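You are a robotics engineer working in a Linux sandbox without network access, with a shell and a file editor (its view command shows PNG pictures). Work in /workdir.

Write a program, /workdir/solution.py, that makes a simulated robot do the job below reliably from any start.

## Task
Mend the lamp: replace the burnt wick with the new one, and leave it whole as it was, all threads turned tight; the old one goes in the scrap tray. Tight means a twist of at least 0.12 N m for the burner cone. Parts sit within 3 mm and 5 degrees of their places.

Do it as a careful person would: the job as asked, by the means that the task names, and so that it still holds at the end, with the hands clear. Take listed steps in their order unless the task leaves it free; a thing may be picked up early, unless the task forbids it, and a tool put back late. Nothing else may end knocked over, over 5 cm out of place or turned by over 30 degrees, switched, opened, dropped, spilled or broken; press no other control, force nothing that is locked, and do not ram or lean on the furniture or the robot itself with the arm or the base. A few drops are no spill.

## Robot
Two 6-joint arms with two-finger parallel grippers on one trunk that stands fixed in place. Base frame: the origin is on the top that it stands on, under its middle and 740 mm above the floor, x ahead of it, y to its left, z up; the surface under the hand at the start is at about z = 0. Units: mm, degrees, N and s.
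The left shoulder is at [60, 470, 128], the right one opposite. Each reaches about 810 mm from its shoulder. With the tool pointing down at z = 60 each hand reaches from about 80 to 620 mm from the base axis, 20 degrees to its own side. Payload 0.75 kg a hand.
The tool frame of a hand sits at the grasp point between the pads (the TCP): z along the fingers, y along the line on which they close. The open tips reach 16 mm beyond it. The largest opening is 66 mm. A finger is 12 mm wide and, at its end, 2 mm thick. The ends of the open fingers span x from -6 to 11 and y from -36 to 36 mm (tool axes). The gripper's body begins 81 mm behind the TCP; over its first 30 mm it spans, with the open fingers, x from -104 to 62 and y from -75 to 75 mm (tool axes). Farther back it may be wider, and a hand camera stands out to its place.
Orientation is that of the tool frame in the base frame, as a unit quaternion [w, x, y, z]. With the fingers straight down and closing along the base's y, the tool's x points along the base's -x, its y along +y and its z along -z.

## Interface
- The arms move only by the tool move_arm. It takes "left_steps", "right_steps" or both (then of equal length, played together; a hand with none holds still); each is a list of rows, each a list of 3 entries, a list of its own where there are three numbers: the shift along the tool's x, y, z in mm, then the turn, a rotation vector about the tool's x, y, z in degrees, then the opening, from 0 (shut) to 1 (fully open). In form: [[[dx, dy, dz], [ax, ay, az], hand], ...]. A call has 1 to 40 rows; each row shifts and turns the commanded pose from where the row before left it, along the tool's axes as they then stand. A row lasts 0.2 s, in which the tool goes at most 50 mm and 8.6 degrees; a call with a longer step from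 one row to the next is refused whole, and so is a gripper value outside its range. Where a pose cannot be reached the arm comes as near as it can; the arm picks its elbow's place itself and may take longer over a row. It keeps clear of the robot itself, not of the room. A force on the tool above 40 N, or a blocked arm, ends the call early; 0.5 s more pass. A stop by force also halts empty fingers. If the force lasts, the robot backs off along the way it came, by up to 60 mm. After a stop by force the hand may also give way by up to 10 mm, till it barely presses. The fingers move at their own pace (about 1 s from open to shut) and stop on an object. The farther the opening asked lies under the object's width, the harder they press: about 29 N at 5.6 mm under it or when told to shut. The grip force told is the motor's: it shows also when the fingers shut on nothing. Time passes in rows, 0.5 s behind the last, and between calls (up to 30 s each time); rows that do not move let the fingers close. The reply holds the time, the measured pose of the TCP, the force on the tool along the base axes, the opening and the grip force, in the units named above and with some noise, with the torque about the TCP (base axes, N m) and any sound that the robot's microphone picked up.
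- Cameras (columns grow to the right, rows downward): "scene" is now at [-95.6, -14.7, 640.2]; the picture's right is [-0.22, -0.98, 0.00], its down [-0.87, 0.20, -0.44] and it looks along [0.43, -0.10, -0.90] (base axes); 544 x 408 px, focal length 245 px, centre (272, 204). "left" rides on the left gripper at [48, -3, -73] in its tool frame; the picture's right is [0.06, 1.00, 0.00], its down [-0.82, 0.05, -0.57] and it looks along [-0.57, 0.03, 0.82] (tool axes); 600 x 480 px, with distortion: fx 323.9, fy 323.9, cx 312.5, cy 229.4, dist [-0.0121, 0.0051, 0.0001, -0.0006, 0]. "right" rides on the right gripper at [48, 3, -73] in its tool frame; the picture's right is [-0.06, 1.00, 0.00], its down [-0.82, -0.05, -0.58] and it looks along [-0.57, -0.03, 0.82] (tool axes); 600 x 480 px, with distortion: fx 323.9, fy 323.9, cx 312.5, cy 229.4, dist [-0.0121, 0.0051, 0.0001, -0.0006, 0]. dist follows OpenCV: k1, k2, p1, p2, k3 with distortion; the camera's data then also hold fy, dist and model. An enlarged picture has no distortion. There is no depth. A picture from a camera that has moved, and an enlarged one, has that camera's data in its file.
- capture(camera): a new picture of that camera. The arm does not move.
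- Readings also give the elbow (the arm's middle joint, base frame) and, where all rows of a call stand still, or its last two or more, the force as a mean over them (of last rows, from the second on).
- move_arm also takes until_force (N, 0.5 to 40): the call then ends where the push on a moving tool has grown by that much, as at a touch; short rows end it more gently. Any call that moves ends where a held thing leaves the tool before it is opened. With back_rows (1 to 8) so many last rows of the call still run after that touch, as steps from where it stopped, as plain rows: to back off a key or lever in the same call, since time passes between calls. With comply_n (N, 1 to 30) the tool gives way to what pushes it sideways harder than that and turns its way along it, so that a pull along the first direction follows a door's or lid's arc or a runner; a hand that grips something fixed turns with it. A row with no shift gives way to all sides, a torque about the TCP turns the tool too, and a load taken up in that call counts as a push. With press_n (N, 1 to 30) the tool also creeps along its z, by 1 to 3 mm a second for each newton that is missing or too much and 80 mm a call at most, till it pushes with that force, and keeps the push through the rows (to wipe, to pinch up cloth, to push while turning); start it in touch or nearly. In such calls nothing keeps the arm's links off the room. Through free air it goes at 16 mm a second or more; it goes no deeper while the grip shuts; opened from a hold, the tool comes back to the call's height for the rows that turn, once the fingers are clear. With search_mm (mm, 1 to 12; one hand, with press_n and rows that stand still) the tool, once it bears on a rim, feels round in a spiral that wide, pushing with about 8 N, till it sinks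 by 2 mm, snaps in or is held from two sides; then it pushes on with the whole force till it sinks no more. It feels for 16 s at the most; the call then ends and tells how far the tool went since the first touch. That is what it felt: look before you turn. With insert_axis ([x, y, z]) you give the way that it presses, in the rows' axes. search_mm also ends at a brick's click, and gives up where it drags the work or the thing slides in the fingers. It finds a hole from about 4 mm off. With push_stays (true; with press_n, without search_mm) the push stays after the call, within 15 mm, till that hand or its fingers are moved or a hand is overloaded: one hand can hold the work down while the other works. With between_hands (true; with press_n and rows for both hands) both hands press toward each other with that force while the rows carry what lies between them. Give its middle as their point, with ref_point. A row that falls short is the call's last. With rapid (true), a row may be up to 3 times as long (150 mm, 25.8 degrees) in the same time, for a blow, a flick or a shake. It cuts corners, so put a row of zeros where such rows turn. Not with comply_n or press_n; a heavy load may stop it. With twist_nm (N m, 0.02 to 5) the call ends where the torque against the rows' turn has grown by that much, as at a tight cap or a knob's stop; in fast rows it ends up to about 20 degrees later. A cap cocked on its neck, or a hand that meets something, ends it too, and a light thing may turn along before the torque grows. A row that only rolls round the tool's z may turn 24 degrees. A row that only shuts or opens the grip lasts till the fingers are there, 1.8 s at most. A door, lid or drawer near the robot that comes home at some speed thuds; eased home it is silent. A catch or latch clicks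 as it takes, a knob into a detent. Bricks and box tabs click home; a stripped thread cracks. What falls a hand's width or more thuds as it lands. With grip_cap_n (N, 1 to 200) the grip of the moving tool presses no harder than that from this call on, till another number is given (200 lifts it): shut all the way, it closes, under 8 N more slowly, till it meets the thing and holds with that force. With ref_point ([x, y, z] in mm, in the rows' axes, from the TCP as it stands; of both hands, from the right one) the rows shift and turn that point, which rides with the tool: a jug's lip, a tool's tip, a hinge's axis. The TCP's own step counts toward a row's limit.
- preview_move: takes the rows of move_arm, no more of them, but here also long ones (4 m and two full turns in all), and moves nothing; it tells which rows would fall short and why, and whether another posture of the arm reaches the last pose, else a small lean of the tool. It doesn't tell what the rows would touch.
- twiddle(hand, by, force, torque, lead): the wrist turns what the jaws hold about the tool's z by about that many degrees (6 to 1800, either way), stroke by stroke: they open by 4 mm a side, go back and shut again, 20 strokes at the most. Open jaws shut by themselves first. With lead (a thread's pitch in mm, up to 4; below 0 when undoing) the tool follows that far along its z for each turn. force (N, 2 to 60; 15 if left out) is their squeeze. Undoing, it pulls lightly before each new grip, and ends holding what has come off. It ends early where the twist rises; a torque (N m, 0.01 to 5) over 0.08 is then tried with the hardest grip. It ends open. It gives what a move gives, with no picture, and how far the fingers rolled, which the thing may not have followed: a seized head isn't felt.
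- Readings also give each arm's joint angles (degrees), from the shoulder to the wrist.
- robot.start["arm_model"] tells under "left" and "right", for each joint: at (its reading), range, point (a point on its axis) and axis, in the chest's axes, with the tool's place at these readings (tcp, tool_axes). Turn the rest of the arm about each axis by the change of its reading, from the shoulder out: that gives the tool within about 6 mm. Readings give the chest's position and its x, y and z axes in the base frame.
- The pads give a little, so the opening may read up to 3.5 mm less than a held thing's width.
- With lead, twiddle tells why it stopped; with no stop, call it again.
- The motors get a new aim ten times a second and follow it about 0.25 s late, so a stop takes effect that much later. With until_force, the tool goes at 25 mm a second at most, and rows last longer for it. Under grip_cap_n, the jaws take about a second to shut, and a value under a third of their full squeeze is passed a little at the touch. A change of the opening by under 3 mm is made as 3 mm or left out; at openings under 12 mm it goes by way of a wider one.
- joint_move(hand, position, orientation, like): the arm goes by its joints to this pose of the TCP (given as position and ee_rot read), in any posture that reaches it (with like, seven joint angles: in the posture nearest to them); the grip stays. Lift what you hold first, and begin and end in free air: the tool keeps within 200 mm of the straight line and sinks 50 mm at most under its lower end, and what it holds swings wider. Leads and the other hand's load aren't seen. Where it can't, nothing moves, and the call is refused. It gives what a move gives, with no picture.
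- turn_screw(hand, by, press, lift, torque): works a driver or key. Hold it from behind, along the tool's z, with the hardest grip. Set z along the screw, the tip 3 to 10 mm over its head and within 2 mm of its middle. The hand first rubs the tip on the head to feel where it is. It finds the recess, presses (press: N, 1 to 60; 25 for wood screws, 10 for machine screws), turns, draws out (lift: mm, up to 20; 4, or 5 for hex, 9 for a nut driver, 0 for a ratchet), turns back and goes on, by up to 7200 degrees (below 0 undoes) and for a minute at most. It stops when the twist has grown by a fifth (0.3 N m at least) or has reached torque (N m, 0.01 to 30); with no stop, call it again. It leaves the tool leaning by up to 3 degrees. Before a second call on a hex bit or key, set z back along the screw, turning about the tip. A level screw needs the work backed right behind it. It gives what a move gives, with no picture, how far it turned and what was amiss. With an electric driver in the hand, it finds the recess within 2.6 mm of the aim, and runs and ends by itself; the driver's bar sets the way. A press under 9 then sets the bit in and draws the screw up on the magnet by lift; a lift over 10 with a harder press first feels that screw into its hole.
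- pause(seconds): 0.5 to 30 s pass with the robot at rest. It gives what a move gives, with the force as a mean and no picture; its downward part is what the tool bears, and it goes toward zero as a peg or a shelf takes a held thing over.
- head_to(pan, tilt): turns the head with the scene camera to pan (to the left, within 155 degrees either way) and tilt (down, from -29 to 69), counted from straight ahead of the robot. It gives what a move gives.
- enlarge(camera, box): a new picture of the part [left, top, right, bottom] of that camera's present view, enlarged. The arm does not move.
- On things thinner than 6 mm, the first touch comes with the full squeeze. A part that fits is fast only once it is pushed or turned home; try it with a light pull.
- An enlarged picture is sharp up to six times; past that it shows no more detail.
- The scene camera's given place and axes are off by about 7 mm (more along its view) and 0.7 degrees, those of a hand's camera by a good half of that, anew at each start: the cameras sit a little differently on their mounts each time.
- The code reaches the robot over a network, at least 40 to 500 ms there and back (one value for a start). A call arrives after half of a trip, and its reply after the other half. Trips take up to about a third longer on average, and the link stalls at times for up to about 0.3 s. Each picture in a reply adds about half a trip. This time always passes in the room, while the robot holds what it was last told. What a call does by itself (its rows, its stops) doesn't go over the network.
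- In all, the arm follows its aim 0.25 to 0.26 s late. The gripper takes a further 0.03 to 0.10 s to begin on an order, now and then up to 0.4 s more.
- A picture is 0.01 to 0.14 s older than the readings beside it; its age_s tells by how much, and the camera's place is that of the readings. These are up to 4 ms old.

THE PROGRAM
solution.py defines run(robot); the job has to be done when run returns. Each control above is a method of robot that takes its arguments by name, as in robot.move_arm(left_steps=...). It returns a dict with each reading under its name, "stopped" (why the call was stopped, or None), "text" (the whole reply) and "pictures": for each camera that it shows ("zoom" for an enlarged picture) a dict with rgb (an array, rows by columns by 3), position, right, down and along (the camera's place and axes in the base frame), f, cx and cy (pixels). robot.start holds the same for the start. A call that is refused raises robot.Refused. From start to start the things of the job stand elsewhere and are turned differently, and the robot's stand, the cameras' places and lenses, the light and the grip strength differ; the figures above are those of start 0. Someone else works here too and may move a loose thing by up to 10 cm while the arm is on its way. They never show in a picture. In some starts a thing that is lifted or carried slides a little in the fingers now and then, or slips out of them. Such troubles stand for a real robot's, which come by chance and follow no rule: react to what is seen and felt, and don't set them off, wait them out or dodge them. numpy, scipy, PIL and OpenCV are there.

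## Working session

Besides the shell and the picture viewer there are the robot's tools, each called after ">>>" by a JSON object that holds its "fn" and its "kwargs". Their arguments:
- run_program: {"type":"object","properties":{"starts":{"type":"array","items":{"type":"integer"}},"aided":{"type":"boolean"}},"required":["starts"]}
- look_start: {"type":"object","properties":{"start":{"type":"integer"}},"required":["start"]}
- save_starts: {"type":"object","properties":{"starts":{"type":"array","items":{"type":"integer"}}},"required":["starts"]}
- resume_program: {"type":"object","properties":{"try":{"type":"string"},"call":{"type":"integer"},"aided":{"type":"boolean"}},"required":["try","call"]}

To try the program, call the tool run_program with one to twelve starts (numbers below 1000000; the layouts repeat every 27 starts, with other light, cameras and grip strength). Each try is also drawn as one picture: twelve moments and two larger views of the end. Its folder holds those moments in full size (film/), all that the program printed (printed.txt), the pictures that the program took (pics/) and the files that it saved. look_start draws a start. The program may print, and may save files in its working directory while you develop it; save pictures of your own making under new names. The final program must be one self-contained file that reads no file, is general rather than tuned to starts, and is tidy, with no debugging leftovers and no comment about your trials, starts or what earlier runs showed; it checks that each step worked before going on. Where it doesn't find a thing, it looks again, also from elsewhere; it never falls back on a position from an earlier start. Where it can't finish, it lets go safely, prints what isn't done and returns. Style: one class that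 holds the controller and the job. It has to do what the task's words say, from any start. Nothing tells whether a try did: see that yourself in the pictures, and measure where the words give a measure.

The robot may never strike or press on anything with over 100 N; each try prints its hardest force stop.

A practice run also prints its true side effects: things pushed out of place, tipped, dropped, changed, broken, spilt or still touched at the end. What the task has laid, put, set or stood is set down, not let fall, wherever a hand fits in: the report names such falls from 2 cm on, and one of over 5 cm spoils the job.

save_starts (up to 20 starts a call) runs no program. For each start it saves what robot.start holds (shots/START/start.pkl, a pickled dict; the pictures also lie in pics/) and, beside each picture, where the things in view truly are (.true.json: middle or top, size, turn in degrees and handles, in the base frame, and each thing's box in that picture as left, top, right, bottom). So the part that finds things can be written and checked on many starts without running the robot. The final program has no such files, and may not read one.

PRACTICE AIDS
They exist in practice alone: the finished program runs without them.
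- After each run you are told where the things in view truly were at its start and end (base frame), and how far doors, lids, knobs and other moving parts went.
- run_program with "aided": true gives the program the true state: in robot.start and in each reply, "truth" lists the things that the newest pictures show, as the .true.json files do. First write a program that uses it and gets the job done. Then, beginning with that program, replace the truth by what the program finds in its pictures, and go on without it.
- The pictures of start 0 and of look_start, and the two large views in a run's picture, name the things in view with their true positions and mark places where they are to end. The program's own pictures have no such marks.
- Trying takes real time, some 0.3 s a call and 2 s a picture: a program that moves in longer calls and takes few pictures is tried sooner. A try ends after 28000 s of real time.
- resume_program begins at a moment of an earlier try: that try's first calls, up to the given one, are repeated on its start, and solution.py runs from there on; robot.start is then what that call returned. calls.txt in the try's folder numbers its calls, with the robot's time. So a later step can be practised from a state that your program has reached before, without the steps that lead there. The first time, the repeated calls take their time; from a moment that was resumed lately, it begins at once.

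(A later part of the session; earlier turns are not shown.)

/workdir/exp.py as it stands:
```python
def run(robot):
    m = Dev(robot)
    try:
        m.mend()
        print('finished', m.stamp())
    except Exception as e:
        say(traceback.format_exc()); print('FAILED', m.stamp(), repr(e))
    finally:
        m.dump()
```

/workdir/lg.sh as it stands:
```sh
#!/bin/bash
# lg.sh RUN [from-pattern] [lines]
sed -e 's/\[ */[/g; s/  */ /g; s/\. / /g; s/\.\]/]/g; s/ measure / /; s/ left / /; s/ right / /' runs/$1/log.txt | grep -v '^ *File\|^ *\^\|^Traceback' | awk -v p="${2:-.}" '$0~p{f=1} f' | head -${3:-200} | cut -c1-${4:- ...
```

```bash
cd /workdir && ./lg.sh 017_start0 'new wick lamp' 200 170 | grep -v 'choose\|move\|relax\|travel' | awk '/feel/{l=$0; next} l{print l; l=""} 1' | cut -c1-170 | head -32;  echo; ./lg.sh 017_start1 'cone lamp' 200 170 | grep -v 'choose\|move\|travel' | awk '/feel/{l=$0; next} l{print l; l=""} 1' | awk '/####/{print; exit} 1' | cut -c1-170 | tail -n 22
```

```text
===== c162 t288 new wick lamp
 grasp 1.4 z [0.05, -0.17, -0.98] hover 40 lift 40
 c165 t294 shot 34 rec 88 new wick ok m0.62 q0.63 s4 [219.3 -84.3 -0.1] d[-0.1 0.4 -0 ] true [212 -83] z0 tilt 0 yaw 77.0
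 c167 t295 shot 35 rec 90 new wick ok m0.63 q0.63 s0 [219.3 -84.1 -0.1] d[-0 0.2 -0 ] true [212 -83] z0 tilt 0 yaw 77.0
 c170 t300 shot 36 rec 92 new wick ok m0.58 q0.58 s0 [219.3 -84.1 -0.1] d[-0 0 -0] true [212 -83] z0 tilt 0 yaw 77.0
 c172 t304 squeeze 17.0 tcp [219.2 -83.2 42 ] F [-3.3, 8.5, -0.6] Tz -0.03 w 11.0 q [-74 43 61 -0 69 1]
 c175 t310 shot 37 rec 94 new wick ok m0.23 q0.41 s2 [224.1 136.7 146.7] d[-1 0.1 2.7] inhand [5 0.1 44.3] rot [0.1 0.3] true [215 142] z146 tilt 1 yaw 92.0
 c175 t310 shot 37 rec 95 lamp ok m0.64 q0.65 s3 [220.9 137.7 0.1] d[-1.5 1.1 0 ] true [213 139] z0 tilt 0 yaw -73.0
 c181 t316 shot 38 rec 97 new wick ok m0.40 q0.65 s3 [221.6 136.5 129.3] d[-1.9 0 -2.9] inhand [3.1 0.1 41.4] rot [0 -4.2] true [211 141] z129 tilt 1 yaw 92.0
 c181 t316 shot 38 rec 98 lamp ok m0.66 q0.66 s0 [221 137.7 0.1] d[0.1 -0 0 ] true [213 139] z0 tilt 0 yaw -73.0
 c189 t325 feel 12.5 tcp [220.9 136.3 158.2] err [0.3 -1.9 16.6] F [3.5, -6.9, 13.0] Tz -0.02 w 11.0 q [-64 -1 106 0 71 -5]
 c193 t329 shot 39 rec 100 new wick ok m0.34 q0.60 s1 [221.5 137.3 127.2] d[-1.1 -0 -0.5] inhand [2.1 0 40.9] rot [0 -4.7] true [212 141] z126 tilt 7 yaw 92.0
 c193 t329 shot 39 rec 101 lamp ok m0.65 q0.65 s0 [221.1 137.7 0.1] d[0.1 -0 0 ] true [213 139] z0 tilt 0 yaw -73.0
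 c199 t336 feel 11.0 tcp [220.2 138.7 157.5] err [0.6 -0.8 16.5] F [5.3, -10.4, 18.9] Tz 0.02 w 11.0 q [-64 -1 106 1 71 -4]
 c207 t344 shot 40 rec 103 new wick ok m0.38 q0.65 s0 [220.9 135.7 126.1] d[-0.2 -0 -0.7] inhand [1.9 0 40.2] rot [0 -3.7] true [211 140] z125 tilt 11 yaw 91.0
 c207 t344 shot 40 rec 104 lamp ok m0.65 q0.65 s0 [221.1 137.7 0.1] d[0 -0 -0] true [213 139] z0 tilt 0 yaw -73.0
 c215 t352 feel 13.2 tcp [220.6 137.9 157.5] err [0.5 -0.1 17.3] F [3.2, -6.4, 12.7] Tz 0.01 w 11.0 q [-64 -2 106 0 71 -4]
 c220 t358 shot 41 rec 106 new wick ok m0.38 q0.61 s1 [222.4 139.4 126.9] d[-0.2 0 -0 ] inhand [1.7 0 40.1] rot [-0 -3.9] true [212 144] z126 tilt 10 yaw 92.0
 c220 t358 shot 41 rec 107 lamp ok m0.65 q0.65 s0 [221.1 137.7 0.1] d[0 0 0] true [213 139] z0 tilt 0 yaw -73.0
 c228 t366 feel 13.8 tcp [220.7 139.7 157.9] err [-0.3 -1.2 17.7] F [0.5, -2.0, 12.3] Tz 0.06 w 11.0 q [-64 -2 106 0 71 -4]
 c233 t371 shot 42 rec 109 new wick ok m0.37 q0.59 s1 [219.8 137.2 126.6] d[0.1 0 0.1] inhand [1.8 0.1 40.2] rot [-0.1 -3.6] true [210 141] z126 tilt 10 yaw 91.0
 c233 t371 shot 42 rec 110 lamp ok m0.65 q0.65 s0 [221.1 137.7 0.1] d[-0 0 -0] true [213 139] z0 tilt 0 yaw -73.0
 c237 t376 feel 13.3 tcp [218.3 138.5 157.9] err [0.3 -0.8 17.6] F [3.2, -4.7, 14.9] Tz 0.02 w 11.0 q [-65 -2 107 1 71 -5]
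 c243 t382 shot 43 rec 112 new wick ok m0.36 q0.58 s0 [223.4 136.9 125.4] d[-0.1 0 0 ] inhand [1.7 0.1 40.2] rot [-0.1 -3.7] true [213 141] z124 tilt 10 yaw 91.0
 c243 t382 shot 43 rec 113 lamp ok m0.65 q0.65 s0 [221.1 137.7 0.1] d[0 -0 0] true [213 139] z0 tilt 0 yaw -73.0
 c247 t386 feel 13.3 tcp [222.6 137 157.1] err [0.8 -1.3 16.9] F [2.4, -5.3, 15.3] Tz 0.01 w 11.0 q [-64 -1 106 1 71 -5]
 c252 t391 shot 44 rec 115 new wick ok m0.31 q0.50 s1 [221.1 140 126.5] d[-0.1 0 -0 ] inhand [1.6 0.1 40.2] rot [-0.2 -3.8] true [211 144] z125 tilt 11 yaw 92.0
 c252 t391 shot 44 rec 116 lamp ok m0.66 q0.66 s0 [221.1 137.7 0.1] d[0 0 0] true [213 139] z0 tilt 0 yaw -73.0
 c257 t397 feel 13.4 tcp [219.8 141.6 157.7] err [0.3 -0.5 17.5] F [0.8, -2.2, 18.2] Tz -0.01 w 11.0 q [-64 -2 107 -1 71 -3]
 c261 t401 shot 45 rec 118 new wick ok m0.35 q0.56 s1 [220.2 133.6 127.1] d[-2 0 -0.1] inhand [-0.4 0.1 40.1] rot [-0.2 -5.9] true [209 140] z126 tilt 12 yaw 91.0
 c261 t401 shot 45 rec 119 lamp ok m0.65 q0.65 s0 [221.1 137.7 0.1] d[-0 0 -0] true [213 139] z0 tilt 0 yaw -73.0
 c266 t407 feel 12.9 tcp [218.1 136.6 157.7] err [-0.2 -1.2 17.6] F [2.0, -3.5, 19.0] Tz -0.03 w 11.0 q [-65 -0 104 -0 73 -4]

 c249 t406 shot 48 rec 119 cone ok m0.40 q0.40 s0 [57.4 185.9 170.1] d[0.9 0.1 -0.7] inhand [1.3 0.1 29.3] rot [-0.1 -0.3] true [54 190] z168 tilt 1 yaw 71.0
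 c249 t406 shot 48 rec 120 lamp ok m0.66 q0.66 s0 [60.9 187 0.1] d[0.4 -0.4 0 ] true [57 189] z0 tilt 0 yaw -103.0
 c256 t414 shot 49 rec 122 cone ok m0.55 q0.55 s0 [60 187.6 130.3] d[-0.1 -0 -0 ] inhand [1.2 0.1 29.3] rot [-0.1 -0.2] true [57 190] z129 tilt 1 yaw 71.0
 c256 t414 shot 49 rec 123 lamp ok m0.71 q0.71 s0 [61 187 0.1] d[0 -0 -0] true [57 189] z0 tilt 0 yaw -103.0
 c266 t425 feel -3.7 tcp [58.7 188.5 146.1] err [-2.9 0.4 0.7] F [-0.7, 0.4, 18.2] Tz -0.03 w 32.5 q [-91 -13 120 0 72 -151]
 c271 t443 turn 301 (4, 5) {'twist_nm': 0.1} -> 301 True tcp [56.4 191.7 143.1] F [1.1, 4.3, -8.9] Tz -0.05 w 31.9 q [-91 -12 120 -0 72 150]
 true [52 193] z0 tilt 0 yaw -107.0 | true [53 193] z115 tilt 0 yaw 134.0
 c276 t455 shot 51 rec 125 lamp ok m0.61 q0.62 s1 [53.6 187.1 0.1] d[-7.3 0.1 0 ] true [50 189] z0 tilt 0 yaw -101.0
 c283 t463 squeeze 28.7 tcp [53.8 187.3 144.6] F [-0.7, -0.3, 0.0] Tz 0.04 w 33.1 q [-93 -12 120 1 72 -150]
 c287 t481 turn 300 (4, 5) {'twist_nm': 0.1} -> 300 True tcp [51.8 189.2 142 ] F [1.2, 5.4, -1.8] Tz -0.06 w 32.9 q [-93 -11 120 1 72 150]
 true [48 191] z0 tilt 0 yaw -102.0 | true [48 191] z113 tilt 0 yaw -153.0
 c292 t492 shot 53 rec 127 lamp ok m0.68 q0.68 s0 [52.2 189.3 0.1] d[-1.4 2.2 -0 ] true [48 192] z0 tilt 0 yaw -102.0
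 c299 t500 squeeze 28.2 tcp [52.2 189 142.2] F [0.8, -4.5, -0.4] Tz 0.02 w 32.9 q [-93 -12 120 1 71 -150]
 c302 t513 turn 300 (4, 5) {'twist_nm': 0.1} -> 135 False tcp [52.1 189.3 141 ] F [0.7, -1.2, 1.6] Tz -0.18 w 32.9 q [-93 -12 121 1 71 -16]
 true [48 192] z0 tilt 0 yaw -102.0 | true [48 192] z112 tilt 0 yaw 72.0
 c306 t524 turn 20 (6, 1) {'twist_nm': 0.2} -> 18 True tcp [52.3 190.9 136.5] F [-0.8, 2.9, 0.1] Tz -0.14 w 31.9 q [-93 -12 121 1 71 3]
 true [48 192] z0 tilt 0 yaw -102.0 | true [49 192] z112 tilt 0 yaw 70.0
 c310 t533 turn 20 (6, 1) {'twist_nm': 0.2} -> 16 False tcp [52.8 191.8 134.1] F [0.3, -1.5, 1.7] Tz -0.05 w 32.1 q [-92 -12 122 1 70 19]
 true [48 192] z0 tilt 0 yaw -102.0 | true [48 192] z112 tilt 0 yaw 60.0
 c316 t549 shot 57 rec 130 lamp NO m0.13 q0.13 s0 [52.2 189.3 0.1] d[0 0 0] true [49 192] z52 tilt 1 yaw -102.0
 c316 t549 shot 57 sits cone False m0.19 q0.28 s4 d[1.6 0 -1.2 0.1 -0.5 0 ] true [49 191] z165 tilt 1 yaw 60.0 | true [49 192] z52 tilt 1 yaw -102.0
 #### recover cone NoneType: None
```

```bash
cd /workdir && wc -l src/*.py dbg.py exp.py build.py && cat src/a_head.py src/b_motion.py
```

```text
  105 src/a_head.py
  195 src/b_motion.py
  390 src/c_vision.py
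  115 src/d_plan.py
  466 src/e_job.py
  155 dbg.py
    9 exp.py
    4 build.py
 1439 total
"""Replace the burnt wick of an oil lamp with a two-armed robot.

Shade, chimney and burner cone are taken off and stood on the table, the burnt
wick goes into the scrap tray, the new one into the socket, and the lamp is put
together again. The arms' readings are some degrees off, so outlines of the
parts are fitted to the pictures, and one Kalman filter learns both where the
parts are and how arms and cameras err. Units: mm, N, s; angles in degrees.
"""
from itertools import product
from types import SimpleNamespace

import cv2
import numpy as np
from scipy.spatial.transform import Rotation

HANDS = ("left", "right")
UP = np.array([0.0, 0.0, 1.0])

# The arm: links, safe joint ranges, and how far a command must lead a joint.
UPPER_ARM, UPPER_ARM_BEND, FOREARM, HAND = 305.84, 11.218, 300.0, 199.7
JOINT_LOW = np.array([-170.0, -70.0, 20.0, -110.0, 15.0, -165.0])
JOINT_HIGH = np.array([170.0, 66.0, 165.0, 110.0, 122.0, 165.0])
FRICTION_LEAD = np.array([0.16, 0.68, 0.42, 0.3, 0.24, 0.17])
WEIGHT_LEAD = np.array([0.0, -0.5, 0.1, 0.0, -0.15, 0.0])
STIFFNESS = np.array([2.5, 2.6, 3.3, 0.8, 1.3, 0.3])  # N m per degree
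JOINT_PACE = np.array([6.0, 5.0, 5.0, 7.0, 6.0, 8.0])  # degrees per row
FULL_OPENING = 66.0
MAST_TOP = np.array([-100.0, 0.0, 640.0])

# Turned parts as profiles of (radius, height, surface up to this point).
WICK = [(0, 0, ""), (4, 0, "brass"), (4.5, 17.8, "brass"), (8.2, 17.8, "brass"), (8.2, 21, "brass"),
        (5.8, 21, "brass"), (5.8, 42.3, "brass"), (4.6, 42.3, "brass"), (4.3, 52, "white"), (0, 52, "white")]
PROFILES = {
    "lamp": [
        [(0, 0, ""), (56, 0, "blue"), (56, 6, "blue"), (43, 10.6, "blue"), (21, 18.6, "blue"),
         (16.7, 28, "blue"), (20.3, 38, "blue"), (40.4, 46.6, "blue"), (46.2, 54, "blue"),
         (46.2, 71.5, "blue"), (40, 78.6, "blue"), (17.7, 91, "blue"), (16.7, 96, "blue"),
         (16, 107.6, "brass"), (26, 109.5, "dark"), (26.4, 122, "dark"), (0, 122, "brass")],
        [(44.6, 125, ""), (56.7, 125, "brass"), (56.7, 134, "brass"), (55, 134, "brass"),
         (55, 127, "brass"), (45, 126.7, "brass"), (44.6, 125, "dark")]],
    "shade": [
        [(52.8, 0, ""), (52.8, 12, "white"), (52, 19, "white"), (49.2, 31, "white"), (44.7, 41.3, "white"),
         (36.7, 52.7, "white"), (28.5, 59.5, "white"), (27, 63, "white"), (27, 76, "white"),
         (24.1, 76, "white"), (0, 76, "plain")]],
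    "chimney": [
        [(21, 0, ""), (23, 10, "glass"), (26.6, 22, "glass"), (28.9, 39, "glass"), (26.5, 50, "glass"),
         (20, 68, "glass"), (17.2, 85, "glass"), (17.1, 125, "glass"), (15.5, 125, "glass rim")]],
    "cone": [
        [(0, 0, ""), (16.7, 0, "brass"), (16.7, 21.5, "brass"), (16.2, 23.7, "brass"), (14.2, 28.6, "brass"),
         (9.1, 32, "brass"), (7.25, 32, "brass"), (0, 32, "dark")]],
    "new wick": [WICK],
    "burnt wick": [[(r, z, "dark") for r, z, _ in WICK]]}

# For each part: the height of its foot on the lamp, how far above that it enters its seat,
# and the height on the part, its width there and the force with which it is gripped.
PARTS = {name: SimpleNamespace(seat=seat, entry=entry, grip=grip, width=width, squeeze=squeeze)
         for name, seat, entry, grip, width, squeeze in (
             ("burnt wick", 100, 18, 36, 11.8, 20), ("new wick", 100, 18, 36, 11.8, 20),
             ("cone", 112, 6, 20.5, 34, 200), ("chimney", 112, 10, 106, 34, 20), ("shade", 127, 7, 69.5, 53, 22))}
THREAD_PITCH, THREAD_LENGTH = 2.0, 4.0
THREAD_ANGLE = 360 * THREAD_LENGTH / THREAD_PITCH
TRAY_FLOOR = 4.0
LYING = {"new wick": 97, "burnt wick": 97, "cone": 90, "chimney": 97}  # tilt of a part that has fallen over
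LEANS = (-95, -48, -20, -10, 0, 10, 20, 28, 52, 58, 95)  # of the fingers against a part's axis
STEPS = [("shade", "table"), ("chimney", "table"), ("cone", "table"), ("burnt wick", "tray"),
         ("new wick", "lamp"), ("cone", "lamp"), ("chimney", "lamp"), ("shade", "lamp")]

# Square things as faces: half length, (y, z) of two long sides, tint inside against outside.
FACES = {
    "tray": [(65, (-50, 22), (50, 22), (1, 0)), (61.5, (-46.5, 22), (46.5, 22), (-1, 0))],
    "block": [(45, (-19, 27), (19, 27), (0.3, 1))],
    "leaflet": [(210, (-96, 2), (57, 265), (1, 0.1))]}

# The part of the table on which things are sought: x and y limits.
BENCH = (-40, 480), (-380, 560)
CELL = {"lamp": 80, "leaflet": 80, "tray": 160, "block": 160}

# How a surface differs from the table in brightness and warmth.
TINT = {"plain": (0, 0), "white": (4.5, 0.5), "brass": (-0.7, 5.5), "blue": (-1.5, -4),
        "dark": (-5, 0), "glass": (1, 0), "glass rim": (2, 0)}


class LampMender:
    """Moves the arms, watches the parts and does the job.

    A LookupError(thing, what happened) is a mishap after which the thing is
    sought again and the step is tried anew; a RuntimeError ends the job.
    """

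    def __init__(self, robot):
        self.robot = robot
        self.state, self.covariance, self.slot = np.zeros(0), np.zeros((0, 0)), {}
        self.things, self.shapes, self.on_lamp, self.lamp_hand = {}, dict(PROFILES), [], None
        self.shoulder, self.mount, self.joints = {}, {}, {}
        for hand, side in zip(HANDS, (1, -1)):
            self.shoulder[hand] = np.add(robot.start["chest position"], robot.start["arm_model"][hand]["point"][1])
            lens_axes = np.array([(0.0599 * side, 0.9982, 0), (-0.8165, 0.049 * side, -0.5753), (-0.5743, 0.0344 * side, 0.818)])
            self.mount[hand] = np.array([47.85, -2.9 * side, -72.95]), Rotation.from_matrix(lens_axes.T).as_matrix()
            self.track(hand, np.zeros(12), [1, 1, 1.2, 2, 2.5, 2] + [3, 2.5, 4.5] + [0.35] * 3)
        self.track("scene", np.zeros(6), [5] * 3 + [0.5] * 3)
        self.take_in(robot.start)
        self.opening = {hand: 1.0 for hand in HANDS}
        self.way = {hand: np.zeros(6) for hand in HANDS}
        self.command, self.goal, self.last_look = dict(self.joints), dict(self.joints), dict(self.joints)

    # ------------------------------------------------------------- kinematics

    @staticmethod
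    def about(axis, degrees):
        """Rotation matrices about the x, y or z axis (0, 1, 2)."""
        angle = np.radians(degrees)
        i, j = (axis + 1) % 3, (axis + 2) % 3
        matrix = np.zeros(np.shape(angle) + (3, 3))
        matrix[..., axis, axis] = 1
        matrix[..., i, i] = matrix[..., j, j] = np.cos(angle)
        matrix[..., j, i], matrix[..., i, j] = np.sin(angle), -np.sin(angle)
        return matrix

    @staticmethod
    def turned(vector):
        """Rotation matrix of a rotation vector."""
        return cv2.Rodrigues(np.radians(np.asarray(vector, float)))[0]

    def links(self, hand, joints):
        """Elbow, wrist, grasp point and tool axes for (arrays of) joint angles."""
        q = np.moveaxis(np.asarray(joints, float), -1, 0)
        waist = self.about(2, q[0])
        elbow = self.shoulder[hand] + UPPER_ARM * (waist @ self.about(1, q[1] + UPPER_ARM_BEND))[..., 2]
        forearm = waist @ self.about(1, q[1] + q[2])
        wrist = elbow + FOREARM * forearm[..., 2]
        axes = forearm @ self.about(2, q[3]) @ self.about(1, q[4]) @ self.about(2, q[5])
        return elbow, wrist, wrist + HAND * axes[..., 2], axes

    def solve(self, hand, point, axes):
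        """Joint angles for (arrays of) tool poses; NaN where out of reach."""
        wrist = point - HAND * axes[..., 2] - self.shoulder[hand]
        span = np.linalg.norm(wrist, axis=-1)
        lean = np.arccos(wrist[..., 2] / span)
        with np.errstate(invalid="ignore"):
            upper = lean - np.arccos((span ** 2 + UPPER_ARM ** 2 - FOREARM ** 2) / (2 * span * UPPER_ARM))
            fore = lean + np.arccos((span ** 2 + FOREARM ** 2 - UPPER_ARM ** 2) / (2 * span * FOREARM))
            waist, upper, fore = np.degrees([np.arctan2(wrist[..., 1], wrist[..., 0]), upper, fore])
            rest = self.about(1, -fore) @ self.about(2, -waist) @ axes
            roll, pitch, spin = np.degrees([np.arctan2(rest[..., 1, 2], rest[..., 0, 2]),
                                            np.arccos(rest[..., 2, 2]),
                                            np.arctan2(rest[..., 2, 1], -rest[..., 2, 0])])
        upper = upper - UPPER_ARM_BEND
        return np.stack([waist, upper, fore - upper, roll, pitch, spin], -1)

    def pointing_down(self, heading, lean=0.0):
        """Tool axes with the camera looking toward heading and the fingers leaning that way."""
        return self.about(2, heading) @ self.about(1, 180 - np.asarray(lean, float))

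    def offsets(self, hand, state=None):
        """What has to be added to a hand's joint readings to get the true angles."""
        return (self.state if state is None else state)[self.slot[hand]][:6]

    def tool(self, hand, joints=None, state=None):
        """True grasp point and tool axes, by default as the hand stands now."""
        joints = self.joints[hand] if joints is None else joints
        return self.links(hand, joints + self.offsets(hand, state))[2:]

    def joints_for(self, hand, point, axes):
        """Joint readings at which the tool truly has this pose."""
        return self.solve(hand, point, axes) - self.offsets(hand)

    @staticmethod
    def within_range(joints, slack=0.0):
        return np.all((joints > JOINT_LOW - slack) & (joints < JOINT_HIGH + slack), axis=-1)

    # ----------------------------------------------------------------- motion

    def take_in(self, reply):
        """Keep the readings of a reply."""
        self.reading = reply
        for hand in HANDS:
            w, x, y, z = reply[hand + "_ee_rot"]
            self.joints[hand] = self.solve(hand, np.array(reply[hand + "_position"], float),
                                           Rotation.from_quat([x, y, z, w]).as_matrix())
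        return reply

    def width(self, hand):
        return self.reading[hand + "_grip_width"]

    def held(self, hand):
        return next((name for name, thing in self.things.items() if thing.hand == hand), None)

    def play(self, hand, commands, **options):
        """Send commanded joint angles as rows; tell whether they all ran."""
        rows = []
        point, axes = self.links(hand, self.command[hand])[2:]
        for next_point, next_axes in zip(*self.links(hand, commands)[2:]):
            turn = Rotation.from_matrix(axes.T @ next_axes).as_rotvec(degrees=True)
            pieces = int(max(np.linalg.norm(next_point - point) / 48, np.linalg.norm(turn) / 8.4)) + 1
            shift = (next_point - point) / pieces
            for _ in range(pieces):
                rows.append([(axes.T @ shift).tolist(), (turn / pieces).tolist(), self.opening[hand]])
                axes = axes @ self.turned(turn / pieces)
            point, axes = next_point, next_axes
        self.command[hand] = commands[-1]
        for first in range(0, len(rows), 40):
            reply = self.take_in(self.robot.move_arm(**{hand + "_steps": rows[first:first + 40]}, **options))
            done = not reply["stopped"] and "out of reach" not in reply["text"]
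            if not done:
                self.command[hand] = self.joints[hand] + WEIGHT_LEAD
            name = self.held(hand)
            if name and self.width(hand) < 0.6 * PARTS[name].width:
                del self.things[name]
                raise LookupError(name, "has slipped out of the fingers")
            if not done:
                return False
        return True

    def follow(self, hand, path, free=True, gain=1.0, rest=1, **options):
        """Lead the joints along a path of readings, making up for their friction.

        After a move through free air the lead is known again, so the record of
        the commanded pose is set from the readings; in touch it is left alone.
        """
        commands, before = [], self.joints[hand] if free else self.goal[hand]
        lead = self.command[hand] - before
        for joints in path:
            moving = np.abs(joints - before) > 0.025
            self.way[hand] = np.where(moving, np.sign(joints - before), self.way[hand])
            full = WEIGHT_LEAD + FRICTION_LEAD * self.way[hand]
            lead = np.where(moving, lead + gain * (full - lead), lead)
            before = np.where(moving, joints, before)
            commands.append(joints + lead)
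        self.goal[hand] = path[-1]
        done = self.play(hand, np.array(commands + commands[-1:] * rest), **options)
        if not done:
            self.way[hand] = np.zeros(6)
        if free or not done:
            self.anchor(hand)
        return done

    def anchor(self, hand):
        self.goal[hand] = self.joints[hand]
        self.command[hand] = self.joints[hand] + WEIGHT_LEAD + FRICTION_LEAD * self.way[hand]

    @staticmethod
    def easing(steps):
        """Shares of a way at which rows end: at least that many, slow at both ends."""
        count = int(np.ceil(steps)) + 2
        speed = np.minimum(np.minimum(np.arange(count) + 1, count - np.arange(count)), 3)
        return np.cumsum(speed) / speed.sum()

    def straight(self, hand, point, axes, step, start=None):
        """Joint readings along a straight line to a true pose."""
        from_point, from_axes = self.tool(hand, start)
        turn = Rotation.from_matrix(axes @ from_axes.T).as_rotvec(degrees=True)
        shares = self.easing(max(np.linalg.norm(point - from_point) / step, np.linalg.norm(turn) / 5))
        path = self.joints_for(hand, from_point + np.outer(shares, point - from_point),
                               Rotation.from_rotvec(np.outer(shares, turn), degrees=True).as_matrix() @ from_axes)
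        if not self.within_range(path, 3.5).all():
            raise RuntimeError(f"the {hand} hand cannot reach where it has to go")
        return path

    def move(self, hand, point, axes=None, step=15.0, within=None, tip=(0, 0, 0)):
        """Go straight to a true pose, and correct till the tip is within so many mm."""
        axes = self.tool(hand)[1] if axes is None else axes
        done = self.follow(hand, self.straight(hand, point, axes, step))
        for _ in range(4 if within and done else 0):
            now_point, now_axes = self.tool(hand)
            if np.linalg.norm(now_point - point + (now_axes - axes) @ tip) < within:
                break
            self.follow(hand, [self.joints_for(hand, point, axes)], gain=0.8)
        return done

    def fingers(self, hand, opening, **options):
        """Open or shut the fingers to so many mm and tell how wide they stand."""
        self.opening[hand] = float(np.clip(opening / FULL_OPENING, 0, 1))
        self.play(hand, np.array([self.command[hand]] * 3), **options)
        return self.width(hand)

    def push_lead(self, hand, force):
        """How far the commands must lead the joints for the tool to push with a force."""
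        nudged = self.links(hand, self.joints[hand] + 0.01 * np.eye(6))[2] - self.links(hand, self.joints[hand])[2]
        torque = nudged @ force / np.radians(10)
        return WEIGHT_LEAD + FRICTION_LEAD * np.tanh(torque / 0.5) + torque / STIFFNESS

    def relax(self, hand):
        """Take back the command till the tool no longer pushes on what it touches."""
        self.play(hand, np.array([self.joints[hand] + WEIGHT_LEAD] * 2))
        self.way[hand], self.goal[hand] = np.zeros(6), self.joints[hand]

    def rise(self, hand, height, step=12.0):
        self.move(hand, self.tool(hand)[0] + height * UP, step=step)

    def feel_down(self, hand, point, axes, beyond):
        """Sink step by step to a pose and on, till the tool stalls; tell how far above the pose it stands."""
        for height in np.arange(self.tool(hand)[0][2] - point[2] - 2.5, -beyond, -2.5):
            done = self.follow(hand, [self.joints_for(hand, point + height * UP, axes)], free=False)
            lag = self.tool(hand)[0][2] - point[2] - height
            if lag > 3.5 or not done:
                break
            if lag < 1.0:
                self.anchor(hand)
        return self.tool(hand)[0][2] - point[2]
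```

```bash
cd /workdir && cat src/c_vision.py
```

```text
    # ------------------------------------------------------------- estimation

    def track(self, name, mean, sigma):
        """Give a name six or more numbers in the filter, forgetting what was known of it."""
        if name not in self.slot:
            self.slot[name] = np.arange(len(self.state), len(self.state) + len(mean))
            self.state = np.r_[self.state, mean]
            self.covariance = np.pad(self.covariance, (0, len(mean)))
        slot = self.slot[name]
        self.state[slot] = mean
        self.covariance[slot, :] = self.covariance[:, slot] = 0
        self.doubt(name, sigma)

    def doubt(self, name, sigma):
        slot = self.slot[name][:len(sigma)]
        self.covariance[slot, slot] += np.square(sigma)

    def put(self, name, point, axes=None, hand=None, sigma=(10, 10, 0.1, 0.05, 0.05, 0)):
        """Record a thing at a pose in the base frame, or in a hand's tool frame."""
        self.things[name] = SimpleNamespace(axes=np.eye(3) if axes is None else axes, hand=hand)
        self.track(name, np.r_[point, 0, 0, 0], sigma)

    def local_pose(self, name, state=None):
        numbers = (self.state if state is None else state)[self.slot[name]]
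        return numbers[:3], self.turned(numbers[3:]) @ self.things[name].axes

    def pose(self, name, state=None):
        """A thing's origin and axes in the base frame."""
        point, axes = self.local_pose(name, state)
        if self.things[name].hand:
            tool_point, tool_axes = self.tool(self.things[name].hand, state=state)
            return tool_point + tool_axes @ point, tool_axes @ axes
        return point.copy(), axes

    def where(self, name):
        return self.pose(name)[0]

    def eye(self, view, state=None):
        """True place and axes of the camera that took a view."""
        error = (self.state if state is None else state)[self.slot[view.camera]][-6:]
        if view.camera == "scene":
            return view.point + error[:3], self.turned(error[3:]) @ view.axes
        point, axes = self.tool(view.camera, view.joints, state)
        mount_point, mount_axes = self.mount[view.camera]
        return point + axes @ (mount_point + error[:3]), axes @ self.turned(error[3:]) @ mount_axes

    # ---------------------------------------------------------------- pictures

    def view_of(self, camera, picture):
        """A picture with its lens, and its brightness and warmth as two channels."""
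        root = np.sqrt(picture["rgb"].astype(np.float32) + 4)
        tint = np.dstack([root.mean(2), root[..., 0] - root[..., 2]])
        return SimpleNamespace(
            camera=camera, tint=cv2.GaussianBlur(tint, (0, 0), 0.8), slopes={},
            joints=self.joints.get(camera), width=self.width(camera) if camera in HANDS else None,
            size=np.array(tint.shape[1::-1]), point=np.array(picture["position"], float),
            axes=Rotation.from_matrix(np.array([picture[k] for k in ("right", "down", "along")]).T).as_matrix(),
            focal=np.array([picture["f"], picture.get("fy", picture["f"])]),
            centre=np.array([picture["cx"], picture["cy"]]) - 0.5, lens=picture.get("dist", np.zeros(5)))

    def snap(self, camera):
        if camera in HANDS:
            moved = np.abs(self.joints[camera] - self.last_look[camera]).max()
            self.last_look[camera] = self.joints[camera]
            self.doubt(camera, np.full(6, min(0.03 + 0.006 * moved, 0.2)))
        return self.view_of(camera, self.robot.capture(camera=camera)["pictures"][camera])

    @staticmethod
    def pixels(view, points):
        """Where points, given in the camera's frame, show in the picture."""
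        flat = np.clip(points[..., :2] / np.maximum(points[..., 2:], 1.0), -3, 3)
        x, y = flat[..., 0], flat[..., 1]
        k1, k2, p1, p2, k3 = view.lens
        r2 = x * x + y * y
        radial = 1 + r2 * (k1 + r2 * (k2 + r2 * k3))
        bent = np.stack([x * radial + 2 * p1 * x * y + p2 * (r2 + 2 * x * x),
                         y * radial + 2 * p2 * x * y + p1 * (r2 + 2 * y * y)], -1)
        return view.centre + view.focal * bent

    def project(self, view, name, points, state=None):
        """Where points of a thing, given in its own frame, show in the picture."""
        eye_point, eye_axes = self.eye(view, state)
        point, axes = self.tool(view.camera, view.joints, state) if name == "fingers" else self.pose(name, state)
        return self.pixels(view, (points @ axes.T + point - eye_point) @ eye_axes)

    # ---------------------------------------------------------------- outlines

    @staticmethod
    def finger_corners(view, side):
        """Four corners along the outline of a finger, as its camera sees it."""
        y = view.width / 2
        return np.array([(15.96, y + 8.85, -13.3), (9.055, y - 1.5, 16.7), (9.055, y, 16.7),
                         (-1.8, y, 16.82), (-9.27, y, -28.18)]) * (1, side, 1)

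    def in_sight(self, view, spots):
        """Which picture points lie inside the frame and beside the fingers."""
        seen = np.all((spots > 3) & (spots < view.size - 4), axis=-1)
        for side in (1, -1) if view.camera in HANDS else ():
            back, _, top, tip, root = self.project(view, "fingers", self.finger_corners(view, side))
            beyond = [side * (spots - a) @ ((b - a)[::-1] * (1, -1)) / np.linalg.norm(b - a)
                      for a, b in ((top, back), (tip, top), (root, tip))]
            seen &= np.max(beyond, axis=0) > 3
        return seen

    @staticmethod
    def cast(bands, eye, rays):
        """First band of a turned part that each ray meets, and after how many ray lengths."""
        r0, z0, r1, z1 = bands.T
        rise = np.where(np.abs(z1 - z0) < 0.01, 0.01, z1 - z0)
        slope = (r1 - r0) / rise
        radius, growth = r0 + slope * (eye[2] - z0), slope * rays[:, 2:]
        a = (rays[:, :2] ** 2).sum(1, keepdims=True) - growth ** 2
        b = (rays[:, :2] @ eye[:2])[:, None] - radius * growth
        square = b * b - a * (eye[:2] @ eye[:2] - radius ** 2)
        reach = np.full(a.shape, 1e6)
        for sign in (1, -1):
            t = (sign * np.sqrt(np.abs(square)) - b) / (a + 1e-12)
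            share = (eye[2] + t * rays[:, 2:] - z0) / rise
            reach = np.where((square >= 0) & (t > 0) & (share >= 0) & (share <= 1) & (t < reach), t, reach)
        return reach.argmin(1), reach.min(1)

    def bands(self, name):
        """The conical bands of a turned thing, with their surfaces."""
        pairs = [pair for line in self.shapes[name] for pair in zip(line, line[1:])]
        return np.array([a[:2] + b[:2] for a, b in pairs], float), [b[2] for _, b in pairs]

    def contours(self, name, eye, spacing):
        """Points and tangents of all rims and flanks that may show as edges from an eye."""
        bands, surfaces = self.bands(name)
        points, tangents = [], []
        facing = []
        for (r0, z0, r1, z1), surface in zip(bands, surfaces):
            facing.append(lambda angle, r=r0, z=z0, dr=r1 - r0, dz=z1 - z0:
                          dz * (eye[0] * np.cos(angle) + eye[1] * np.sin(angle) - r) > dr * (eye[2] - z))
            cosine = (r0 + (r1 - r0) * (eye[2] - z0) / (z1 - z0 + 1e-9)) / (np.hypot(*eye[:2]) + 1e-9)
            for sign in (1, -1) if abs(cosine) < 1 else ():
                angle = np.arctan2(eye[1], eye[0]) + sign * np.arccos(cosine)
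                ends = np.array([(r * np.cos(angle), r * np.sin(angle), z) for r, z in ((r0, z0), (r1, z1))])
                length = np.linalg.norm(ends[1] - ends[0])
                count = int(length / spacing) + 1
                points.append(ends[0] + np.outer((np.arange(count) + 0.5) / count, ends[1] - ends[0]))
                tangents.append(np.tile((ends[1] - ends[0]) / length, (count, 1)))
        for k, band in enumerate(bands):
            joined = k + 1 < len(bands) and np.array_equal(bands[k + 1, :2], band[2:])
            opens = k == 0 or not np.array_equal(bands[k - 1, 2:], band[:2])
            for (r, z), inner in [(band[2:], joined)] + [(band[:2], False)] * opens:
                angle = np.linspace(0, 2 * np.pi, int(2 * np.pi * r / spacing) + 8 * (r > 0), endpoint=False)
                if inner and surfaces[k] == surfaces[k + 1]:
                    angle = angle[facing[k](angle) != facing[k + 1](angle)]
                points.append(np.c_[r * np.cos(angle), r * np.sin(angle), np.full(len(angle), z)])
                tangents.append(np.c_[-np.sin(angle), np.cos(angle), 0 * angle])
        return np.vstack(points), np.vstack(tangents)

    def surfaces_met(self, name, eye, rays):
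        """Surface and distance at which rays from the eye first meet a turned thing.

        Glass counts only on the thing whose outline is being drawn.
        """
        met, nearest = np.full(len(rays), "plain", object), np.full(len(rays), 1e6)
        for other in self.things.keys() & self.shapes.keys():
            bands, surfaces = self.bands(other)
            solid = np.array([other == name or not s.startswith("glass") for s in surfaces])
            if solid.any():
                point, axes = self.pose(other)
                band, reach = self.cast(bands[solid], (eye - point) @ axes, rays @ axes)
                met = np.where(reach < nearest, np.array(surfaces, object)[solid][band], met)
                nearest = np.minimum(reach, nearest)
        return met, nearest

    def outline(self, view, name):
        """The edges that a thing should show: points, tangents and the change in tint across them."""
        if name in FACES or name == "fingers":
            points, tangents, steps = self.wire_outline(view, name)
            outside = np.zeros(len(points))
        else:
            eye = self.eye(view)[0]
            point, axes = self.pose(name)
            size = self.bands(name)[0].max()
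            spacing = min(5 * np.linalg.norm(eye - point) / view.focal[0], size / 25)
            points, tangents = self.contours(name, (eye - point) @ axes, max(spacing, size / 60))
            rays = points @ axes.T + point - eye
            distance = np.linalg.norm(rays, axis=1, keepdims=True)
            aside = np.cross(rays, tangents @ axes.T)
            aside *= 0.12 / (np.linalg.norm(aside, axis=1, keepdims=True) + 1e-9)
            (back, back_at), (front, front_at) = (self.surfaces_met(name, eye, (rays + s * aside) / distance)
                                                  for s in (-1, 1))
            gaps = np.array([back_at, front_at]) - distance.T
            keep = (gaps.max(0) > -1.5) & (gaps.min(0) > -5) & (gaps.min(0) < 5) & (back != front)
            steps = np.array([np.subtract(TINT[b], TINT[a]) for a, b in zip(back, front)])
            outside = 1.0 * (front == "plain") - (back == "plain")
            points, tangents, steps, outside = points[keep], tangents[keep], steps[keep], outside[keep]
        if name != "fingers":
            seen = self.in_sight(view, self.project(view, name, points))
            points, tangents, steps, outside = points[seen], tangents[seen], steps[seen], outside[seen]
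        return SimpleNamespace(name=name, points=points, tangents=tangents, outside=outside, full=70,
                               steps=steps / np.maximum(np.linalg.norm(steps, axis=1, keepdims=True), 1e-6))

    def wire_outline(self, view, name):
        """Points, tangents and steps in tint along the straight edges of a square thing or the fingers."""
        lines = []
        for side in (1, -1) if name == "fingers" else ():
            back, thin, top, tip, root = self.finger_corners(view, side)
            lines += [(a, b, n, (side, 0)) for a, b, n in ((back, thin, 25), (top, tip, 8), (tip, root, 25))]
        for half, front, back, tint in FACES.get(name, ()):
            point, axes = self.pose(name)
            eye = (self.eye(view)[0] - point) @ axes
            corners = np.array([(-half, *front), (half, *front), (half, *back), (-half, *back)])
            for a, b in zip(corners, np.roll(corners, -1, axis=0)):
                wall_shows = name == "block" and np.cross(b - a, eye - a)[2] < 0
                flat = (1, 1, not wall_shows)
                lines.append((a * flat, b * flat, 24 // len(FACES[name]), np.negative(tint)))
        points, tangents, steps = [], [], []
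        for a, b, count, step in lines:
            points += [a + share * (b - a) for share in (np.arange(count) + 1) / (count + 1)]
            tangents += [(b - a) / np.linalg.norm(b - a)] * count
            steps += [step] * count
        return np.array(points), np.array(tangents), np.array(steps, float)

    def on_picture(self, view, edges, state=None):
        """Picture points of an outline and the unit normals there."""
        spots, ahead = self.project(view, edges.name, np.array([edges.points, edges.points + 0.01 * edges.tangents]), state)
        along = ahead - spots
        return spots, along[:, ::-1] * (-1, 1) / (np.linalg.norm(along, axis=1, keepdims=True) + 1e-12)

    # ----------------------------------------------------------------- fitting

    @staticmethod
    def agreement(slope, steps):
        """How well slopes of tint bear out expected steps, from -1 to 1; no step expects any edge."""
        along = slope[..., 0] * steps[..., 0] + slope[..., 1] * steps[..., 1]
        strength = np.where(steps.any(-1), along, 0.5 * np.abs(slope[..., 0]))
        return strength, strength / (np.abs(strength) + 0.35)

    def matches(self, view, edges, radius, zoom=0.0, count=1):
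        """Shift an outline within a radius (pixels) and enlarge it by up to a share; return the best scores and places."""
        spots, normals = self.on_picture(view, edges)
        signed = np.flatnonzero(edges.steps.any(1))
        if len(signed) < 20:
            return []
        size = np.ptp(spots, axis=0).max()
        stride = 2 if size > 70 else 1
        if stride not in view.slopes:
            smooth = cv2.GaussianBlur(view.tint, (0, 0), 0.4 + 1.3 * (stride - 1))
            slopes = np.dstack([np.gradient(smooth, axis=1), np.gradient(smooth, axis=0)]) * stride
            view.slopes[stride] = np.pad(slopes, ((160, 160), (160, 160), (0, 0)))
        shifts = np.arange(-int(min(radius, 150)), int(min(radius, 150)) + 1, stride)
        growths = np.arange(-int(zoom * size / 5), int(zoom * size / 5) + 1) * 5 / size
        zoomed = spots + np.multiply.outer(growths, spots - spots.mean(0))
        signed = signed[::len(signed) // 150 + 1]
        score = np.zeros((len(zoomed), len(shifts), len(shifts)), np.float32)
        for layer, k in product(range(len(zoomed)), signed):
            x, y = np.clip(np.round(zoomed[layer, k]), 0, view.size - 1).astype(int) + 160 + shifts[0]
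            window = view.slopes[stride][y:y + len(shifts) * stride:stride, x:x + len(shifts) * stride:stride]
            strength = window @ np.float32(np.outer(normals[k], edges.steps[k]).ravel())
            score[layer] += strength / (np.abs(strength) + 0.35) / len(signed)
        found = []
        for _ in range(count):
            layer, row, column = np.unravel_index(score.argmax(), score.shape)
            found.append((score[layer, row, column], zoomed[layer] + (shifts[column], shifts[row])))
            score[max(layer - 1, 0):layer + 2, max(row - 3, 0):row + 4, max(column - 3, 0):column + 4] = -1
        return found

    def nearest_edges(self, view, edges, spots, normals, spread):
        """For each outline point the offset to the likeliest edge along its normal, its weight and its sharpness.

        Shiny things are full of edges, so one with calm ground beyond it is preferred.
        """
        along = np.arange(-np.ceil(2.5 * spread) - 1, np.ceil(2.5 * spread) + 1.1, 0.5)

        def tint_at(offsets):
            line = np.float32(spots[:, None] + normals[:, None] * offsets[..., None])
            return cv2.remap(view.tint, line, None, cv2.INTER_CUBIC, borderMode=cv2.BORDER_REPLICATE)

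        strength, score = self.agreement(2 * np.gradient(tint_at(along), axis=1), edges.steps[:, None])
        peak = (strength[:, 1:-1] >= strength[:, 2:]) & (strength[:, 1:-1] > strength[:, :-2])
        sharpness = peak * np.maximum(score[:, 1:-1], 0) * np.exp(-0.5 * (along[1:-1] / spread) ** 2)
        beyond = [tint_at(along[1:-1] + gap * edges.outside[:, None]) for gap in (2, 4, 6, 9)]
        weight = sharpness / (1 + np.square(np.ptp(beyond, axis=0) / 1.5).sum(-1))
        row, best = np.arange(len(spots)), weight.argmax(1)
        before, top, after = (strength[row, best + k] for k in range(3))
        offset = along[best + 1] + 0.25 * (before - after) / np.minimum(before + after - 2 * top, -1e-6)
        return np.clip(offset, along[0], along[-1]), weight[row, best], sharpness[row, best]

    @staticmethod
    def picture_flaws(spots, normals, edges):
        """Edge shifts that blur, bloom and an imperfect model cause without any change of pose."""
        spread = 0.005 * (spots - spots.mean(0))
        return np.c_[0.25 * normals, normals * spread[:, :1], normals * spread[:, 1:], 0.3 * edges.steps[:, 0]]

    def fit(self, view, edges, aim, loose):
        """Lay an outline on the picture's edges, starting from the picture points `aim`.

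        The thing's pose is given the extra doubt `loose`. Returns the quality of
        the fit and its normal equations, without changing the filter.
        """
        own = self.slot.get(edges.name, np.zeros(0, int))
        free = np.r_[self.slot[view.camera], own]
        prior = self.covariance[np.ix_(free, free)] + np.diag(np.r_[np.zeros(len(free) - len(own)), np.square(loose)])
        state = self.state.copy()
        for round_, spread in enumerate((2, 2, 3, 2.5, 2, 1.5, 1.2, 1, 1, 1)):
            spots, normals = self.on_picture(view, edges, state)
            if round_ < 2:
                offset, weight = ((aim - spots) * normals).sum(1), np.ones(len(spots))
            else:
                offset, weight, sharpness = self.nearest_edges(view, edges, spots, normals, spread)
            if round_ in (0, 2, 6):
                slope = np.zeros((len(spots), len(free)))
                for column, index in enumerate(free):
                    nudged = state.copy()
                    nudged[index] += 0.01
                    slope[:, column] = ((self.project(view, edges.name, edges.points, nudged) - spots) * normals).sum(1) * 100
            weight_of = weight / (0.4 * spread) ** 2 * min(1.0, 60 / len(spots))
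            flaws = self.picture_flaws(spots, normals, edges)
            weighted, flawed = slope.T * weight_of, flaws.T * weight_of
            weighted -= weighted @ flaws @ np.linalg.solve(flawed @ flaws + np.eye(flaws.shape[1]), flawed)
            matrix = weighted @ slope
            vector = weighted @ (offset + slope @ (state - self.state)[free])
            gain = np.linalg.solve(np.eye(len(free)) + matrix @ prior, vector)
            state[free] = self.state[free] + prior @ gain
        quality, strain = sharpness[edges.steps.any(1)].mean(), gain @ prior @ gain
        return SimpleNamespace(merit=quality * self.share_seen(edges) - 0.003 * strain, quality=quality, strain=strain,
                               state=state, free=free, matrix=matrix, vector=vector, evidence=vector @ prior @ gain)

    def adopt(self, name, found, loose):
        """Put a fit into the filter; a thing that is clearly not where it was has moved."""
        free, unit = found.free, np.eye(len(found.free))
        prior = self.covariance[np.ix_(free, free)]
        unmoved = found.vector @ prior @ np.linalg.solve(unit + found.matrix @ prior, found.vector)
        if found.evidence - unmoved > 12:
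            self.doubt(name, loose)
        gain = self.covariance[:, free] @ np.linalg.inv(unit + found.matrix @ self.covariance[np.ix_(free, free)])
        self.state = self.state + gain @ found.vector
        self.covariance = self.covariance - gain @ found.matrix @ self.covariance[free]
        self.covariance = (self.covariance + self.covariance.T) / 2

    @staticmethod
    def share_seen(edges):
        return np.sqrt(min(edges.steps.any(1).sum() / edges.full, 1))

    def best_fit(self, view, name, radius, loose):
        """The best fit of a thing within a radius (pixels) of where it is believed to be, if it is in sight."""
        edges = self.outline(view, name)
        zoom = 0.14 if name == "fingers" else 0.04 + 0.01 * loose[2]
        fits = [self.fit(view, edges, aim, loose) for _, aim in self.matches(view, edges, radius, zoom, 3)]
        return max(fits, key=lambda fit: fit.merit, default=None)

    def measure(self, view, name, radius=25, loose=(15, 15, 0, 0, 0, 0), least=0.23):
        """Fit a thing near where it is believed to be; tell whether it was seen."""
        loose = () if name == "fingers" else loose
        found = self.best_fit(view, name, radius, loose)
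        if not found or found.merit < least:
            return False
        self.adopt(name, found, loose)
        return True

    def search(self, views, name, stances, cell, area=BENCH):
        """Seek a thing all over an area, cell by cell; return scores and likely poses, the best first.

        Stances are the (height, axes) in which the thing may rest there.
        """
        loose = (cell, cell, 0, 0, 0, 15 * (len(stances) > 1))
        guesses, found = [], []
        for view in views:
            for x, y in product(*(np.arange(low + cell / 2, high, cell) for low, high in area)):
                radius = view.focal[0] * (0.6 * cell / np.linalg.norm(self.eye(view)[0] - (x, y, 50)) + self.wobble(view))
                for height, axes in stances:
                    self.put(name, (x, y, height), axes)
                    edges = self.outline(view, name)
                    guesses += [(score * self.share_seen(edges), view, (x, y, height), axes, edges, aim)
                                for score, aim in self.matches(view, edges, radius)]
        for _, view, point, axes, edges, aim in sorted(guesses, key=lambda guess: -guess[0])[:40]:
            self.put(name, point, axes)
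            pose = self.pose(name, self.fit(view, edges, aim, loose).state)
            if all(np.linalg.norm(pose[0] - other[1][0]) > 12 or np.trace(pose[1].T @ other[1][1]) < 2.9 for other in found):
                self.put(name, *pose)
                fits = [self.best_fit(each, name, 6 + each.focal[0] * self.wobble(each), loose) for each in views]
                merits = sorted([fit.merit for fit in fits if fit] + [0, 0])
                found.append((merits[-1] + 0.5 * merits[-2], pose))
        del self.things[name]
        return sorted(found, key=lambda each: -each[0])

    def wobble(self, view):
        """How far, in radians, a camera's line of sight may be off."""
        slot = self.slot[view.camera]
        turns = np.zeros((3, len(slot)))
        for column, index in enumerate(slot):
            nudged = self.state.copy()
            nudged[index] += 1
            turns[:, column] = self.eye(view, nudged)[1][:, 2] - self.eye(view)[1][:, 2]
        return 2 * np.sqrt(np.trace(turns @ self.covariance[np.ix_(slot, slot)] @ turns.T))
```

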